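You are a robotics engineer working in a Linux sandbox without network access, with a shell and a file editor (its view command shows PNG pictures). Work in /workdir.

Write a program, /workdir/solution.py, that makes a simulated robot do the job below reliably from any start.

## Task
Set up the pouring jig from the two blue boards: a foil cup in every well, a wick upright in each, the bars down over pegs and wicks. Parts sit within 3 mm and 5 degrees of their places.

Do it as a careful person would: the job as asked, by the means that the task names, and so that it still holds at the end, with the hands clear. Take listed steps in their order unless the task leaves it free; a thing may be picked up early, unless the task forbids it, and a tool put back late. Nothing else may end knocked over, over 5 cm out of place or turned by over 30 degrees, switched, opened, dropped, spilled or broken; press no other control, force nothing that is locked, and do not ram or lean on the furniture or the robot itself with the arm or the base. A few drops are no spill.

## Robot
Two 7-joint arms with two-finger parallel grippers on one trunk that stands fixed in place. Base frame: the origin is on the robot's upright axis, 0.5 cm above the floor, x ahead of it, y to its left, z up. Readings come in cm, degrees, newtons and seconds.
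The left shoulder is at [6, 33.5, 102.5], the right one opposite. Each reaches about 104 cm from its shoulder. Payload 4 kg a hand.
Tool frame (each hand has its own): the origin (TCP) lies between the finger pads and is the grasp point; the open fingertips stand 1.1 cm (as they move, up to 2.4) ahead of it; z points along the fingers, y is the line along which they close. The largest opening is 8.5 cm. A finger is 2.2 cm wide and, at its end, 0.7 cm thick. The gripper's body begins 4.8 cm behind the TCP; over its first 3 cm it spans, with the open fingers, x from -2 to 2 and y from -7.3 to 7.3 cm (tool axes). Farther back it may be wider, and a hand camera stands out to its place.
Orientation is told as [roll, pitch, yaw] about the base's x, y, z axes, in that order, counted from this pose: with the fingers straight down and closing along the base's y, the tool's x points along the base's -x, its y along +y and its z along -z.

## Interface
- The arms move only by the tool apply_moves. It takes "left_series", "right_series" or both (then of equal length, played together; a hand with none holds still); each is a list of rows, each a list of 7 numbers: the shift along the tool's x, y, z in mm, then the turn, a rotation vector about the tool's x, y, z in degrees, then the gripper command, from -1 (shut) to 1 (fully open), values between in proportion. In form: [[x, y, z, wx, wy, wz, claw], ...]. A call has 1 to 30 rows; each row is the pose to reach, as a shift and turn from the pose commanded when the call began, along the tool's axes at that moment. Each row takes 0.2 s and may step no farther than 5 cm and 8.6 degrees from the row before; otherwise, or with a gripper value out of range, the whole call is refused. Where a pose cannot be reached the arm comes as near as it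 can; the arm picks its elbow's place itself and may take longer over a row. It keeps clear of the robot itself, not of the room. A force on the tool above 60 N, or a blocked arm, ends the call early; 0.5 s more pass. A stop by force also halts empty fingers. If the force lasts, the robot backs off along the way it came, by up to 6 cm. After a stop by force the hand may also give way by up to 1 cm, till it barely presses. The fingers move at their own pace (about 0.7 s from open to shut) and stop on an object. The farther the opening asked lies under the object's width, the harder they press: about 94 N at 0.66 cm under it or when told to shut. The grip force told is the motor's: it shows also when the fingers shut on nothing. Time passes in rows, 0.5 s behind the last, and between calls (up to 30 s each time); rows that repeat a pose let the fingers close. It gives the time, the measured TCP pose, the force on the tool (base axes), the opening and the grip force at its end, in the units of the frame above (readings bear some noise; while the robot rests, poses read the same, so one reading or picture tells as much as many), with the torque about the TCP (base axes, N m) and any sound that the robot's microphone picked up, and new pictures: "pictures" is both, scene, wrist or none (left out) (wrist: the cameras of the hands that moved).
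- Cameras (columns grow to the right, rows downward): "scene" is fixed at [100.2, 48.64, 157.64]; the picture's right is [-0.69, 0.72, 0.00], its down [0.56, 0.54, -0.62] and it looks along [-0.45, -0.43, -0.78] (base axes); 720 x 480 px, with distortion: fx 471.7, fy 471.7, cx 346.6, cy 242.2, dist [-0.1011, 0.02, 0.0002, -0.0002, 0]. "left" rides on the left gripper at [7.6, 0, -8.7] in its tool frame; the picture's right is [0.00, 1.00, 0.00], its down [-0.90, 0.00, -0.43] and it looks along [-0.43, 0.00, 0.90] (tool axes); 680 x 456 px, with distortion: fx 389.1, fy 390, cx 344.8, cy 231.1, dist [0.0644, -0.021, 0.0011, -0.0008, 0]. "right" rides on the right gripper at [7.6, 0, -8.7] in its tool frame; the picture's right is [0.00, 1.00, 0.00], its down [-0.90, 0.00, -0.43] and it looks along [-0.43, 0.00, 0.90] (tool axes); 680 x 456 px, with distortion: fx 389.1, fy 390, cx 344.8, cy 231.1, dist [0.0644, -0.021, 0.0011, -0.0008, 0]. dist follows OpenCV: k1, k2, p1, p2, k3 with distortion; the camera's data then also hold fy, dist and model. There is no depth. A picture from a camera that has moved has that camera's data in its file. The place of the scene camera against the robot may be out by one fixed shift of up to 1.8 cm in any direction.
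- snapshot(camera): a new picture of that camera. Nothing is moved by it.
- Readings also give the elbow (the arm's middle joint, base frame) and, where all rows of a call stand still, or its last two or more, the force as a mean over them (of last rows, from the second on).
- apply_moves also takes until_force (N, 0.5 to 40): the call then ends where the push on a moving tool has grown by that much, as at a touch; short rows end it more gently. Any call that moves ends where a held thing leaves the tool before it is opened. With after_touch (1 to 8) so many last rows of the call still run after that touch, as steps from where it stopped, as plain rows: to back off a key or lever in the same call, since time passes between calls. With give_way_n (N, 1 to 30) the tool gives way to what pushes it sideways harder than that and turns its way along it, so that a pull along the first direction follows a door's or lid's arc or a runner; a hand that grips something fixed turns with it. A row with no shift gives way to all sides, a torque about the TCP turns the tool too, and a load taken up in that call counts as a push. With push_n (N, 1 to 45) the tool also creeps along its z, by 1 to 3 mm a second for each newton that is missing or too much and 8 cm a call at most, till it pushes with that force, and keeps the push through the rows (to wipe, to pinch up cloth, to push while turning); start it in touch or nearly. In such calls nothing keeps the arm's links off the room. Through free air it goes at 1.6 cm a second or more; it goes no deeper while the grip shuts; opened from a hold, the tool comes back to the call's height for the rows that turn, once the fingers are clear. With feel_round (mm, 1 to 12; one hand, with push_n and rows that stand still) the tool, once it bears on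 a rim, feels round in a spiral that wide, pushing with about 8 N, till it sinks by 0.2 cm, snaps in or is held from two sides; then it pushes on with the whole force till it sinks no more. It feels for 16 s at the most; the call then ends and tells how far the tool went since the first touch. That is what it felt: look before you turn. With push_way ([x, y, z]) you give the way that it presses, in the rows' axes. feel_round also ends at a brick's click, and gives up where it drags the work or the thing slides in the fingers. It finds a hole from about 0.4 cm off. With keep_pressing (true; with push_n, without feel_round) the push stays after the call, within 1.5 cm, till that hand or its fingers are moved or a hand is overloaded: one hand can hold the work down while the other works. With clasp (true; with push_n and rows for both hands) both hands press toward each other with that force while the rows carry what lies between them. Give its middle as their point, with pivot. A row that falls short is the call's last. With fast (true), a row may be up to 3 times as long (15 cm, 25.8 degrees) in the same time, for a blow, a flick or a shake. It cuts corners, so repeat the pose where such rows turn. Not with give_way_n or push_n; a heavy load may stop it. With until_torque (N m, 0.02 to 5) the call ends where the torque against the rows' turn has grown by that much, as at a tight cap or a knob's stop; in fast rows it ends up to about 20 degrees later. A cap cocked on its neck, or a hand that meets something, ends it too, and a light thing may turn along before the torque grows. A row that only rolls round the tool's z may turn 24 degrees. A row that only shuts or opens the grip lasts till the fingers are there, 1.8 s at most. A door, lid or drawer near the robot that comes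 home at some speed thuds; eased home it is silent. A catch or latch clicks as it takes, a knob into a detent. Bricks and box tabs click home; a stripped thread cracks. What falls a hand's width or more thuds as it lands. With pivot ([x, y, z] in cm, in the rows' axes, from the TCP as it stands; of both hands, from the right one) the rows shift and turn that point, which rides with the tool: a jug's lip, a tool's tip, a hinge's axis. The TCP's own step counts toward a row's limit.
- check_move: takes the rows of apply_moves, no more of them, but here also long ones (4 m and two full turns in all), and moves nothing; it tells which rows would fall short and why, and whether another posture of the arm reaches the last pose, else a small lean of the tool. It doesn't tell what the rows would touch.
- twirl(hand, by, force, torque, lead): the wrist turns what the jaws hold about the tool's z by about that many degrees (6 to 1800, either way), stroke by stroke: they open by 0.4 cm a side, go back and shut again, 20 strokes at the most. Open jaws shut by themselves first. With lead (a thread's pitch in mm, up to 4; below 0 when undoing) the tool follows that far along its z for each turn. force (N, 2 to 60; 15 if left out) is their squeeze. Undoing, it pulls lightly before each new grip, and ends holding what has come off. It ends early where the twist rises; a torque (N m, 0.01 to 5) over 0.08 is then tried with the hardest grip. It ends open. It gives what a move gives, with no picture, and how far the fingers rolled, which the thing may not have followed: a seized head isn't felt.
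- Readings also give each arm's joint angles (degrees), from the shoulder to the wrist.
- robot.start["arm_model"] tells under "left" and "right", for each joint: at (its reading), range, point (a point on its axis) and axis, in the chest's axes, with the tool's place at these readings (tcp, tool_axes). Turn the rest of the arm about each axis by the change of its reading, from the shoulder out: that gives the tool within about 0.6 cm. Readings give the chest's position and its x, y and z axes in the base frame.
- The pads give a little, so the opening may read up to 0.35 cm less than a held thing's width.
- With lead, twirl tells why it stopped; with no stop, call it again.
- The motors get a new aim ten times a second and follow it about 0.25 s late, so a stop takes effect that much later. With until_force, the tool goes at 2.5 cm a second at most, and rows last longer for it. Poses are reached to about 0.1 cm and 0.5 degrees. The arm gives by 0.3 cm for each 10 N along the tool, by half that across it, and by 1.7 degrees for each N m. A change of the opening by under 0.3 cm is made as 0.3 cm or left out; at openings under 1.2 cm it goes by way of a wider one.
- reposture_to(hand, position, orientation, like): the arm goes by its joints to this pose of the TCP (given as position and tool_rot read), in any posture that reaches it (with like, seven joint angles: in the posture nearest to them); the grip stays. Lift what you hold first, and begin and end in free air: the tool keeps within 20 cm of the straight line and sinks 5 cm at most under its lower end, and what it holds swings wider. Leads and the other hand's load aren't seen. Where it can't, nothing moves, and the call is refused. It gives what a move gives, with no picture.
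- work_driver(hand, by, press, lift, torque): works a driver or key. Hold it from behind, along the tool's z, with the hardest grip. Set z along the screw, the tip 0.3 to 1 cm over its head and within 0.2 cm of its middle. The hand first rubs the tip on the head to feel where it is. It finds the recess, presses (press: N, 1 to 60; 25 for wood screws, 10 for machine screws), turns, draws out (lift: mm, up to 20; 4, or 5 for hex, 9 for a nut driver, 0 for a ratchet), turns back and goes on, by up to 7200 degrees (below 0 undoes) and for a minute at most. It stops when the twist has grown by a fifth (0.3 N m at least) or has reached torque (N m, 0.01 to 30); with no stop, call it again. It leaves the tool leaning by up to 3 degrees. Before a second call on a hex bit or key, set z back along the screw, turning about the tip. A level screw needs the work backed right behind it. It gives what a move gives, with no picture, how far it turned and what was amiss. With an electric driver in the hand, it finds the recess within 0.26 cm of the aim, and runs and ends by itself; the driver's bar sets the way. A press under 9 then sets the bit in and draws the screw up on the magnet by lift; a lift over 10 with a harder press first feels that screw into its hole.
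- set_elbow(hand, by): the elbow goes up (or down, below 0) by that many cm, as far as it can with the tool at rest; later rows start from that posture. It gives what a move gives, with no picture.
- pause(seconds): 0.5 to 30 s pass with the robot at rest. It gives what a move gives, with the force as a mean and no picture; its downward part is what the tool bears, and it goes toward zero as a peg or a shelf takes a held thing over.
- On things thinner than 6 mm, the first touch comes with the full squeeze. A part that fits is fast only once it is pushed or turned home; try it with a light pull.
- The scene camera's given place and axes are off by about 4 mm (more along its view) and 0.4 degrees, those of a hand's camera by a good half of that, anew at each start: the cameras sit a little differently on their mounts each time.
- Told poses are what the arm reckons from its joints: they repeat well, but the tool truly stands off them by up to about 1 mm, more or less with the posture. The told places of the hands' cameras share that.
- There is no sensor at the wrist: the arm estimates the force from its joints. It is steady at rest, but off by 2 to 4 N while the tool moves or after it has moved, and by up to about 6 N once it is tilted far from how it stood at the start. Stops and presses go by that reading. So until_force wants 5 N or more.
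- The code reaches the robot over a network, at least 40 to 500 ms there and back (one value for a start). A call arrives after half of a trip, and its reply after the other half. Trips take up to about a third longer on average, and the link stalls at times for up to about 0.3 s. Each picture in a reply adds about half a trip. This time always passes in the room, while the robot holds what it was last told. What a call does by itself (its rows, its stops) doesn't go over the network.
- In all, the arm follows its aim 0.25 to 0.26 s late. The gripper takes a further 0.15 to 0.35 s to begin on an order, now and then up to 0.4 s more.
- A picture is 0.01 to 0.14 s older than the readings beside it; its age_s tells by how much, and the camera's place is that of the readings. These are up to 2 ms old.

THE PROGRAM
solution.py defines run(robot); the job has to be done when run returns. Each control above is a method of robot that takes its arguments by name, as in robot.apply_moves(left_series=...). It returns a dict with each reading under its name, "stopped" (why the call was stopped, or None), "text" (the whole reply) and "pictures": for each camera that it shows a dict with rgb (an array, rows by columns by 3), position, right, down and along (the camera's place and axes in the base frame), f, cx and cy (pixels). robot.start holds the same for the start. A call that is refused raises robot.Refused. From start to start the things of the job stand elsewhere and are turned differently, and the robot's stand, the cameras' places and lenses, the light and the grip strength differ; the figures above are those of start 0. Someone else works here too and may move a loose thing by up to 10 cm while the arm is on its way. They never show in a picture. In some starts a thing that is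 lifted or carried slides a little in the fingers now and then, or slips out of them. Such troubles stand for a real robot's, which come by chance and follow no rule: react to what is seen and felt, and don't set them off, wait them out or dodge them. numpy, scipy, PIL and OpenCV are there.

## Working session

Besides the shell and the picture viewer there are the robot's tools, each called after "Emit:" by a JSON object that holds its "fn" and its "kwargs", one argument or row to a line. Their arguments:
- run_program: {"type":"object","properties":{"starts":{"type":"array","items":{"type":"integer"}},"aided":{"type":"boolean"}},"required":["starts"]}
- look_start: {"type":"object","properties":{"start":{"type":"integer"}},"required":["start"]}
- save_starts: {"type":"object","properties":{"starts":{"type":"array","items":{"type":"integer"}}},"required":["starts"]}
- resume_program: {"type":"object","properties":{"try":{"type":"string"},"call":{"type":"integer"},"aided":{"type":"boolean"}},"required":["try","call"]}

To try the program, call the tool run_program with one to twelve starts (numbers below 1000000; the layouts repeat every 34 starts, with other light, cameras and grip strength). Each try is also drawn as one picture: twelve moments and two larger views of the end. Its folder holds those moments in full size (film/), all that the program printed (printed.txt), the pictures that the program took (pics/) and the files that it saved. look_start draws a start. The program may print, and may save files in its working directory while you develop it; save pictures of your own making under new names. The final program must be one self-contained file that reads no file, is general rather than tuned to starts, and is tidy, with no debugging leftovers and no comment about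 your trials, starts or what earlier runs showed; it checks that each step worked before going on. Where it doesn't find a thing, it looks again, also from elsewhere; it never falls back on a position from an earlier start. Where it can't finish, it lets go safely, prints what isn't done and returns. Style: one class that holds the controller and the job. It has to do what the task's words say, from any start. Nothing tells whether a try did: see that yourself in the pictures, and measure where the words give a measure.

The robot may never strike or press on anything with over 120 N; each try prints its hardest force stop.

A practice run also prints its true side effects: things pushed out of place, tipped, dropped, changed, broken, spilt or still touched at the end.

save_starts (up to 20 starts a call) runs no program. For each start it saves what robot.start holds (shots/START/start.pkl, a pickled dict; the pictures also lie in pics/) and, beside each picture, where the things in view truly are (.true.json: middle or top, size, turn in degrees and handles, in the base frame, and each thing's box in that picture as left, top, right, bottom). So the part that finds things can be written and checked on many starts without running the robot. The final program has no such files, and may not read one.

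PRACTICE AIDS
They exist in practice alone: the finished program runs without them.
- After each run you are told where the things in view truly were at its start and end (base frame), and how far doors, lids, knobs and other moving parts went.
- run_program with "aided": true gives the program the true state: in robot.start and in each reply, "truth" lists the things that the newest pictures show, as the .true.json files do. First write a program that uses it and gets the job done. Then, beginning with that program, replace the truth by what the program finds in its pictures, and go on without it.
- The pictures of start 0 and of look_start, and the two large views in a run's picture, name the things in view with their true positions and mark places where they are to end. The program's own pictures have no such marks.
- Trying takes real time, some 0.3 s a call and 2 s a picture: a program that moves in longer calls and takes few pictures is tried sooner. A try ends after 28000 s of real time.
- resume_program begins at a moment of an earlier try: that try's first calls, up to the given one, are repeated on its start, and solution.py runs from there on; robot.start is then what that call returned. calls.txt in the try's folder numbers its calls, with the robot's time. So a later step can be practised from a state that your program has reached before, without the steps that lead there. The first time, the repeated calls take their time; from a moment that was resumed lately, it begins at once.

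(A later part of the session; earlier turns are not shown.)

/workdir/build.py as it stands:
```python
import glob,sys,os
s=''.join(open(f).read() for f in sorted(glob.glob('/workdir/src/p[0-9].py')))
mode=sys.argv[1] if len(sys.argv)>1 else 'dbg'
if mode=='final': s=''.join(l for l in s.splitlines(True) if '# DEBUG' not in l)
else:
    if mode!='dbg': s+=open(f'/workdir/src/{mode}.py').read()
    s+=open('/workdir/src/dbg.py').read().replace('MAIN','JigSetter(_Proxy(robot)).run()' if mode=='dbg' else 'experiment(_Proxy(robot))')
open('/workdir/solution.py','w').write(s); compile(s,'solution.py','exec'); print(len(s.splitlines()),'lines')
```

```bash
cd /workdir && cat src/p2.py src/p3.py && sed -n 283,296p src/p6.py && cat t55.py && cat src/dbg.py
```

```text
# ---------------------------------------------------------------- finding cups

def circle(axes, count):
    """Unit vectors all round each of these axes."""
    first = unit(np.cross(axes, [0.8, 0.5, 0.01]))
    angles = np.linspace(0, 2 * np.pi, count, endpoint=False)[:, None]
    return first[..., None, :] * np.cos(angles) + np.cross(axes, first)[..., None, :] * np.sin(angles)


def leaning(tilts, count):
    """Directions at these tilts from upright, count of them all round for each."""
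    return np.array([turn(UP, 360 * k / count) @ turn([0, 1, 0], tilt) @ UP
                     for tilt in tilts for k in range(count if tilt else 1)])


def peaks(score, grid, least, apart, most):
    """The highest points of a map that lie well apart."""
    score, found = score.copy(), []
    while len(found) < most and score.max() > least:
        found.append(grid.reshape(-1, 3)[score.argmax()])
        score[np.linalg.norm(grid - found[-1], axis=-1) < apart] = least
    return found


def rim_scores(view, middles, axes):
    """How clearly a pale rim shows for each middle and axis, and the part of it that is in sight."""
    base, spokes = middles.mean(0), circle(axes, 20)
    shifts = (project(view, middles) - project(view, base))[:, None, None].astype(np.float32)
    inner, outer = (shifts + project(view, base + (CUP_RADIUS + d) * spokes).astype(np.float32) for d in (-0.15, 0.2))
    free = sample(view.free, outer)
    drop = np.clip((sample(view.pale, inner) - sample(view.pale, outer)) / 0.3, -0.5, 1)
    return (drop * free).mean(2), free.mean(2)


def fit_cup(views, cup, held=False):
    """Refines a cup's rim; its score is the part of the rim that lies on edges.

    A held cup is only shifted, square to its own y.
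    """
    rim, axes = cup.middle + cup.axis * CUP_HEIGHT / 2, cup.axes
    for reach in (0.3, 0.2, 0.15):
        spokes, marks = circle(axes[:, 2], 48), []
        for view in views:
            pixels, across, cuts = cross_cuts(view, rim + CUP_RADIUS * spokes, np.cross(axes[:, 2], spokes), reach)
            pale = cv2.GaussianBlur(np.exp(sample(view.pale, cuts)), (9, 1), 1.4)
            outward = np.sign(((pixels - project(view, rim)) * across).sum(1))[:, None]
            shift, drop = crest((pale[:, :-2] - pale[:, 2:]) * outward)
            marks.append((pixels + across * shift[:, None] / 2, across, drop > 0.02 * pale.mean(1),
                          sample(view.free, cuts).min(1) > 0.99))

        def misses(x):
            points = rim + axes @ x[:3] + (CUP_RADIUS + x[5]) * (spokes + np.cross(axes[:, :2] @ x[3:5], spokes))
            return np.concatenate([((project(v, points) - pixels) * across).sum(1)[sharp & free] / scale_at(v, rim)
                                   for v, (pixels, across, sharp, free) in zip(views, marks)]) * 15
        stiffness = [1, 1e6, 100, 1e6, 1e6, 2000] if held else [1, 1, 10, 60, 60, 2000]
        state = robust_fit(misses, np.zeros(6), 0.8, stiffness)
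        score = (np.abs(misses(state)) < 1.2).sum() / max(sum(m[3].sum() for m in marks), min(24 * len(views), 60))
        rim, axes = rim + axes @ state[:3], axes @ Rotation.from_rotvec([*state[3:5], 0]).as_matrix()
    return thing_at(rim - axes[:, 2] * CUP_HEIGHT / 2, swing(axes[:, 2]), score)


def search_cups(views, table, middle, half):
    """All cups that stand mouth up in that area."""
    step = 0.3
    grid = level_grid([*middle[:2], table + 2.0], half, step)
    spokes = circle(UP, 24)
    kernel = stamp(np.concatenate([spokes * r for r in (0.6, 1.3, 3.0)]), np.repeat([1, 1, -2], 24) / 48, step)
    blobs, seen = 0.0, 0.3
    for view in views:
        pixels = project(view, grid)
        free = sample(view.free, pixels)
        blobs, seen = blobs + free * slide(sample(view.pale, pixels), kernel), seen + free
    axes, cups = leaning((0, 15, 26), 12), []
    for spot in peaks(blobs / seen, grid, 0.2, 3.0, 36):
        middles = np.concatenate([level_grid(spot + [0, 0, z], (1.2, 1.2), 0.2).reshape(-1, 3)
                                  for z in np.arange(-0.4, 1.7, 0.4)])
        score, free = np.sum([rim_scores(v, middles, axes) for v in views], 0)
        score = score / np.maximum(free, 1.5)
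        where, which = np.unravel_index(score.argmax(), score.shape)
        if score.max() > 0.65:
            cup = fit_cup(views, thing_at(middles[where] - axes[which] * CUP_HEIGHT / 2, swing(axes[which])))
            cups.append(thing_at(cup.middle, cup.axes, (cup.score + score.max()) / 2))
    return best_apart(cups, 0.69, 2.0)


# ---------------------------------------------------------------- finding wicks

def wick_on(foot, axis, score):
    return thing_at(foot + axis * WICK_LENGTH / 2, swing(axis), score)


def foot_of(wick):
    return wick.middle - wick.axis * WICK_LENGTH / 2


def agreement(views, images, points):
    """The mean of the views' images at these points; low where under three views see them."""
    pixels = [project(v, points) for v in views]
    frees = [sample(v.free, p) for v, p in zip(views, pixels)]
    total = sum(sample(i, p) * f for i, p, f in zip(images, pixels, frees))
    return total / np.maximum(sum(frees), min(len(views), 2.5))


def band(image, size):
    """What stands out in an image at about that radius in pixels."""
    return cv2.GaussianBlur(image, (0, 0), 0.5 * size) - cv2.GaussianBlur(image, (0, 0), 1.3 * size)


def stem_marks(view, points, axis, reach, pale):
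    """The middle of a thin line across each point: pixels, directions, contrast, and which are in sight.

    With pale, only a line that is paler than both its sides counts.
    """
    pixels, across, cuts = cross_cuts(view, points, axis, reach)
    aside = across[:, None] * (0.17 * scale_at(view, points.mean(0)) + 2)
    image = view.pale[..., None] if pale else view.log
    middle, one, other = (cv2.GaussianBlur(sample(image, cuts + k * aside), (9, 1), 1.5) for k in (0, 1, -1))
    if pale:
        shift, height = crest(np.exp(middle) - (np.exp(one) + np.exp(other)) / 2)
        contrast = middle - np.maximum(one, other)
    else:
        stands_out = np.linalg.norm(middle - (one + other) / 2, axis=2)
        contrast = stands_out - np.linalg.norm(one - other, axis=2) / 2
        shift, height = crest(stands_out + contrast)
    contrast = contrast[np.arange(len(points)), np.round(shift + (cuts.shape[1] - 1) / 2).astype(int)] * (height > 0)
    side_on = np.linalg.norm(np.cross(unit(points - view.eye), axis), axis=1) > 0.2
    return pixels + across * shift[:, None] / 2, across, contrast, side_on & (sample(view.free, cuts).min(1) > 0.99)


def fit_standing(views, foot, reaches=(0.2, 0.12)):
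    """Refines the place of an upright wick by its tab, stem and tip; the score is the part that agrees."""
    spokes = circle(UP, 16)
    tab, stem = TAB_RADIUS * spokes + 0.04 * UP, np.linspace(1.2, 3.1, 10)[:, None] * UP
    shape = np.concatenate([tab, stem, np.tile(UP * (WICK_LENGTH - 0.05), (10, 1))])
    for reach in reaches:
        marks = []
        for view in views:
            rim, rim_across, sharp = find_edges(view, foot + tab, np.cross(UP, spokes), reach)
            line, line_across, contrast, side_on = stem_marks(view, foot + stem, UP, reach, False)
            dot, bright = find_spot(view, view.pale, foot + shape[-1], 0.13, reach)
            marks.append((np.concatenate([rim, line, np.tile(dot, (10, 1))]),
                          np.concatenate([rim_across, line_across, np.tile(np.eye(2), (5, 1))]),
                          np.r_[sharp, contrast > 0.05, [bright > 0.02] * 10],
                          np.r_[[True] * 16, side_on, [True] * 10] & in_sight(view, foot + shape)))

        def misses(x):
            return np.concatenate([((project(v, foot + [*x, 0] + shape) - pixels) * across).sum(1)[good & seen]
                                   * 16 / max(scale_at(v, foot), 16)
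                                   for v, (pixels, across, good, seen) in zip(views, marks)])
        foot = foot + [*robust_fit(misses, np.zeros(2), 0.6, 1.0), 0]
    return wick_on(foot, UP, (np.abs(misses(np.zeros(2))) < 1.2).sum() / max(sum(m[3].sum() for m in marks), 30))


def fit_tip(views, wick):
    """Refines an upright wick of which only the end shows; the score is the part of it that agrees."""
    tip = wick.middle + UP * (WICK_LENGTH / 2 - 0.05)
    spots = [find_spot(view, view.pale, tip, 0.13, 0.35) for view in views]

    def misses(x):
        return np.concatenate([project(view, tip + [*x, 0]) - pixel for view, (pixel, _) in zip(views, spots)])
    shift = robust_fit(misses, np.zeros(2), 1.0, 0.5)
    agree = (np.linalg.norm(misses(shift).reshape(-1, 2), axis=1) < 3) & [bright > 0.03 for _, bright in spots]
    return thing_at(wick.middle + [*shift, 0], wick.axes, agree.sum() / max(sum(in_sight(v, tip) for v in views), 2))


def search_standing(views, level, middle, half):
    """The wicks that stand on a surface at that level: a round tab, and a bright tip right over it."""
    step = 0.1
    grid = level_grid([*middle[:2], level], half, step)
    dots = [cv2.dilate(np.clip(band(v.pale, 0.1 * scale_at(v, grid.mean((0, 1))) + 1) / 0.14, 0, 1), np.ones((2, 2)))
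            for v in views]
    tips = agreement(views, dots, grid + UP * (WICK_LENGTH - 0.05))
    seen = np.maximum(sum(sample(v.free, project(v, grid)) for v in views), min(len(views), 2.5))
    tabs = sum(ring_scores(v, grid, step, TAB_RADIUS, 0.03) for v in views) / seen
    return [fit_standing(views, spot) for spot in peaks(tips * np.maximum(tabs, 0), grid, 0.15, 1.0, 14)]


def search_cup_floor(views, seat):
    """What looks most like a wick that stands anywhere in the cup round that seat."""
    step, foot = 0.05, foot_of(seat)
    grid = level_grid(foot, (2.0, 2.0), step)
    tabs = sum(ring_scores(v, grid, step, TAB_RADIUS, 0.03) for v in views)
    tabs *= np.linalg.norm(grid - foot, axis=2) < 1.25
    return max((fit_standing(views, spot) for spot in [foot] + peaks(tabs, grid, 0.0, 0.25, 3)), key=lambda w: w.score)


def tab_score(views, foot, axis):
    """How much two spots beside the stem's end differ from what is round them."""
    changes = []
    for view in views:
        aside = unit(np.cross(foot - view.eye, axis) + 1e-9)
        ahead = np.cross(aside, unit(foot - view.eye))
        points = foot + np.array([[side * a * aside + b * ahead for side in (-1, 1)]
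                                  for a, b in ((0.42, 0), (0.95, 0), (0.42, 0.85), (0.42, -0.85))])
        if in_sight(view, points).all():
            colours = sample(view.log, project(view, points))
            changes.append(np.minimum(np.linalg.norm(colours[1:] - colours[0], axis=2).min(0) / 0.3, 1).mean())
    return np.mean(changes) if changes else 0.0


def fit_lying(views, middle, axis, table=0.0):
    """Refines the line of a stem that lies or leans, then finds its ends and which of them has the tab."""
    along = np.linspace(-1.2, 1.2, 13)[:, None]
    for reach in (0.25, 0.12):
        ways = circle(axis, 4)[:2]
        marks = [stem_marks(v, middle + along * axis, axis, reach, True) for v in views]

        def misses(x):
            points = middle + x[:2] @ ways + along * (axis + x[2:] @ ways)
            return np.concatenate([((project(v, points) - pixels) * across).sum(1)[seen & (contrast > 0.15)]
                                   for v, (pixels, across, contrast, seen) in zip(views, marks)])
        state = robust_fit(misses, np.zeros(4), 0.6, 3.0)
        middle, axis = middle + state[:2] @ ways, unit(axis + state[2:] @ ways)
    along = np.arange(-4.0, 4.01, 0.05)
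    marks = [stem_marks(v, middle + along[:, None] * axis, axis, 0.0, True) for v in views]
    full = [max(np.median(m[2][np.abs(along) < 1.2]), 0.3) for m in marks]
    profile = (sum(np.clip(contrast / f, 0, 1) * seen for f, (_, _, contrast, seen) in zip(full, marks))
               / np.maximum(sum(m[3] for m in marks), min(len(views), 2)))
    best = wick_on(middle, axis, 0.0)
    for way, tip in product((1, -1), np.arange(0.825, 2.6, 0.05)):
        back = tip - way * along
        stem, beyond = (back > 0) & (back < 2.6), (back < -0.2) & (back > -0.9) | (back > WICK_LENGTH + 0.5)
        step = profile[(back > 0) & (back < 0.4)].mean() - profile[(back < 0) & (back > -0.4)].mean()
        foot = middle + way * axis * (tip - WICK_LENGTH)
        if step > 0.3 and foot[2] - TAB_RADIUS * np.hypot(*axis[:2]) > table - 0.3:
            score = (profile[stem].mean() - profile[beyond].mean() + step + tab_score(views, foot, axis)) / 3
            score += 0.1 * (abs(tilt_of(way * axis) - LYING_TILT) < 5)
            if score > best.score:
                best = wick_on(foot, way * axis, score)
    return best


def search_lying(views, table, middle, half):
    """The wicks that lie or lean: pale lines of a wick's length on which the views agree."""
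    lines, spots = [], []
    for view in views:
        size = 2 * int(0.22 * scale_at(view, np.array([*middle[:2], table])) + 1.5) + 1
        thin = cv2.morphologyEx(view.pale, cv2.MORPH_TOPHAT, cv2.getStructuringElement(cv2.MORPH_ELLIPSE, (size, size)))
        lines.append(cv2.dilate(np.clip(thin / 0.3 - 0.4, 0, 1), np.ones((3, 3))))
    for height in (0.4, 1.2, 2.3, 3.0):
        grid = level_grid([*middle[:2], table + height], half, 0.14)
        agree = cv2.GaussianBlur(agreement(views, lines, grid), (0, 0), 0.8)
        top = (agree > 0.45) & (agree >= cv2.dilate(agree, np.ones((11, 11))))
        spots += zip(agree[top], grid[top])
    axes = np.concatenate([leaning([82], 72), leaning(np.arange(30, 91, 7.5), 48)])
    offsets, guesses = axes[:, None] * np.arange(-2.4, 2.5, 0.4)[:, None], []
    for _, spot in sorted(spots, key=lambda s: -s[0])[:500]:
        agree = cv2.blur(agreement(views, lines, spot + offsets) * (spot[2] + offsets[..., 2] > table), (7, 1))[:, 3:-3]
        which, where = np.unravel_index(agree.argmax(), agree.shape)
        guesses.append(Record(score=agree.max(), middle=spot + offsets[which, where + 3], axis=axes[which]))
    return [fit_lying(views, guess.middle, guess.axis, table) for guess in best_apart(guesses, 0.55, 0.5)[:80]]


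def search_toppled(views, cup):
    """What looks most like a wick that has toppled in that cup, with its tab on the floor and its stem on the rim."""
    azimuth, skew, tilt = np.radians(np.mgrid[0:360:3, -45:46:5, 50:76:2].reshape(3, -1))
    axes = np.stack([np.sin(tilt) * np.cos(azimuth + skew), np.sin(tilt) * np.sin(azimuth + skew), np.cos(tilt)], 1)
    rests = np.stack([CUP_RADIUS * np.cos(azimuth), CUP_RADIUS * np.sin(azimuth), 0.14 / np.sin(tilt)], 1)
    drop = rests[:, 2] + WELL_FLOOR + CUP_HEIGHT - CUP_FLOOR - TAB_RADIUS * np.sin(tilt)
    feet = rests - axes * (drop / axes[:, 2])[:, None]
    mouth, inside = cup.middle + UP * CUP_HEIGHT / 2, np.hypot(feet[:, 0], feet[:, 1]) < CUP_RADIUS - 0.3
    feet, axes = mouth + feet[inside, None], axes[inside]
    stem, spokes = feet + axes[:, None] * np.r_[0.6:3.5:0.2, 3.7, 3.9][:, None], circle(axes, 16)
    weights = np.repeat([1, 3, -2], [13, 2, 2]) / 15    # along the stem, at its tip and past it
    views = [view for view in views if in_sight(view, mouth + CUP_RADIUS * circle(UP, 8)).all()][:5]
    scores = np.zeros(len(axes))
    for view in views:
        def off_rim(points):
            rays = (points - view.eye) * (mouth[2] - view.eye[2]) / (points[..., 2:] - view.eye[2])
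            return np.linalg.norm(view.eye + rays - mouth, axis=2) - CUP_RADIUS
        aside = 0.22 * unit(np.cross(axes[:, None], feet - view.eye))
        one, line, other = (sample(view.pale, project(view, stem + k * aside)) for k in (-1, 0, 1))
        tab, floor = (sample(view.pale, project(view, feet + radius * spokes)) for radius in (0.55, 0.95))
        contrast = (line - np.maximum(one, other)) / np.where(off_rim(stem) > 0, 0.3, 0.12)
        scores += (np.clip(contrast, -0.3, 1) * (np.abs(off_rim(stem)) > 0.15)) @ weights
        scores += (np.minimum(np.abs(tab - floor) / 0.3, 0.5) * (off_rim(feet + spokes) < -0.1)).mean(1)
    return wick_on(feet[scores.argmax(), 0], axes[scores.argmax()], scores.max() / max(len(views), 3))


def best_apart(things, least, apart):
    """The things that score that much, best first, without those that are near a better one."""
    kept = []
    for thing in sorted(things, key=lambda t: -t.score):
        if thing.score > least and all(distance(thing, other) > apart for other in kept):
            kept.append(thing)
    return kept


def fit_wick(views, wick):
    return fit_standing(views, foot_of(wick)) if tilt_of(wick.axis) < 5 else fit_lying(views, wick.middle, wick.axis)


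def at_rest(wick, table):
    """The wick as it must be if it lies flat on the table, a board or the jig; otherwise as it was seen."""
    for height in table + LYING_HEIGHT + np.array([0.0, BOARD_TOP, JIG_TOP]):
        if abs(wick.middle[2] - height) < 0.25 and abs(tilt_of(wick.axis) - LYING_TILT) < 8:
            axis = turn(UP, heading(wick.axis)) @ turn([0, 1, 0], LYING_TILT) @ UP
            return thing_at(np.array([*wick.middle[:2], height]), swing(axis), wick.score)
    return wick


def search_wicks(views, table, middle, half):
    """All that looks like a wick that stands or lies in that area."""
    wicks = [w for level in (0.0, BOARD_TOP, CUP_FLOOR, JIG_TOP)
             for w in search_standing(views, table + level, middle, half)]
    return wicks + [at_rest(w, table) for w in search_lying(views, table, middle, half) if -0.45 < w.axis[2] < 0.96]
        return sum(2.0 * max(1 - np.linalg.norm(pose[1] - axes), 0) for axes in self.failures_at(pose[0]))

    def best_pose(self, hand, options, opening, solids):
        return cheapest(hand, [(cost + self.doubt(pose), pose) for cost, pose in options], opening, solids)

    def plan_transfer(self, hand, kind, part, goal, shift=0.0):
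        """The best plan for taking a part (once it has been shifted so) and setting it down at goal, or None."""
        solids, plans = self.furniture() + self.obstacles(part), []
        part = thing_at(part.middle + shift, part.axes)
        for grip in kind.grips:
            take_cost, take = self.best_pose(hand, grip_poses(kind, part, grip), kind.opening, solids)
            put_cost, put = self.best_pose(hand, grip_poses(kind, goal, grip), kind.release, solids)
            plans.append((take_cost + put_cost, Record(take=take, opening=kind.opening, put=put)))
        return least(plans)[1]
# end precision by the truth of the last pictures
from lib import *
import sys
for r in [r for p in sys.argv[1:] for r in runs(p)]:
    L=Log(r).setup(); T={}
    for n in L.shots()[-6:]:
        for t in L.truth(n): T[t['name'],tuple(t.get('centre',()))]=t
    J=[t for (k,_),t in T.items() if k=='pouring jig'][-1]; h=hand_at(L,L.shots()[-1]); jig=np.r_[J['centre'][:2],J['foot_top_z'][0],L.jig[h][3]]; o=[]
    for kind,name in ((CUP,'pleated foil cup'),(WICK,'long straight wick'),(BAR,'wooden wick bar')):
        P=[t for (k,_),t in T.items() if k==name]; e=[]
        for s in kind.seats[:8*bool(P)]:
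            q=placed(jig,[*s,kind.level]); t=min(P,key=lambda t:np.linalg.norm(t['centre']-q)); e.append((np.linalg.norm((t['centre']-q)[:2]),abs(t['centre'][2]-q[2]),t['tilt']))
        e=np.array(e or [[0,0,0]]); e=e[e[:,0]<2.5]; o.append(f'{kind.name}({len(e)}) {e.max(0)}')
    print(r,*o)


import pickle as _pk, builtins as _b, traceback as _tb
_LOG = []; _TXT = []
def print(*a):
    _TXT.append(f"[{len(_LOG)}] " + " ".join(str(x) for x in a))
    if str(a[0])[:1].isupper(): _b.print(_TXT[-1])
class _Proxy:
    def __init__(s, r): s.r = r; s.start = r.start; s.Refused = r.Refused
    def __getattr__(s, n):
        def f(**k):
            o = getattr(s.r, n)(**k)
            d = dict(o); d['pictures'] = {c: {**p, 'rgb': None} for c, p in (o.get('pictures') or {}).items()}
            _LOG.append((n, k, d))
            if o.get('stopped'): print('stop', o['stopped'])
            return o
        return f
_JOB = []
_init = JigSetter.__init__
def _keep(s, r): _JOB.append(s); _init(s, r)
JigSetter.__init__ = _keep
def run(robot):
    try: MAIN
    except Exception: _b.print(_tb.format_exc()[-1500:])
    finally:
        _pk.dump(({k: v for k, v in robot.start.items() if k != 'pictures'}, _LOG), open('log.pkl', 'wb')); open('notes.txt', 'w').write('\n'.join(_TXT) + '\n')
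        _pk.dump(({h: a.camera for h, a in _JOB[0].arms.items()}, {h: a.jig for h, a in _JOB[0].arms.items()}, _JOB[0].board), open('setup.pkl', 'wb'))
```

```bash
cd /workdir && python3 build.py final && python3 -m pyflakes solution.py; grep -n "DEBUG\|print(" solution.py; awk 'length>120' solution.py | wc -l; cp solution.py final_v1.py
```

```text
1639 lines
1621:                print(f"Looking again: {mishap}.")
1629:            print(f"Giving up: {trouble!r}.")
1635:                print(f"Not done: {len(self.empty(kind))} of the {len(kind.seats)} {kind.name}s are not in place.")
0
python3.13: No module named pyflakes
```

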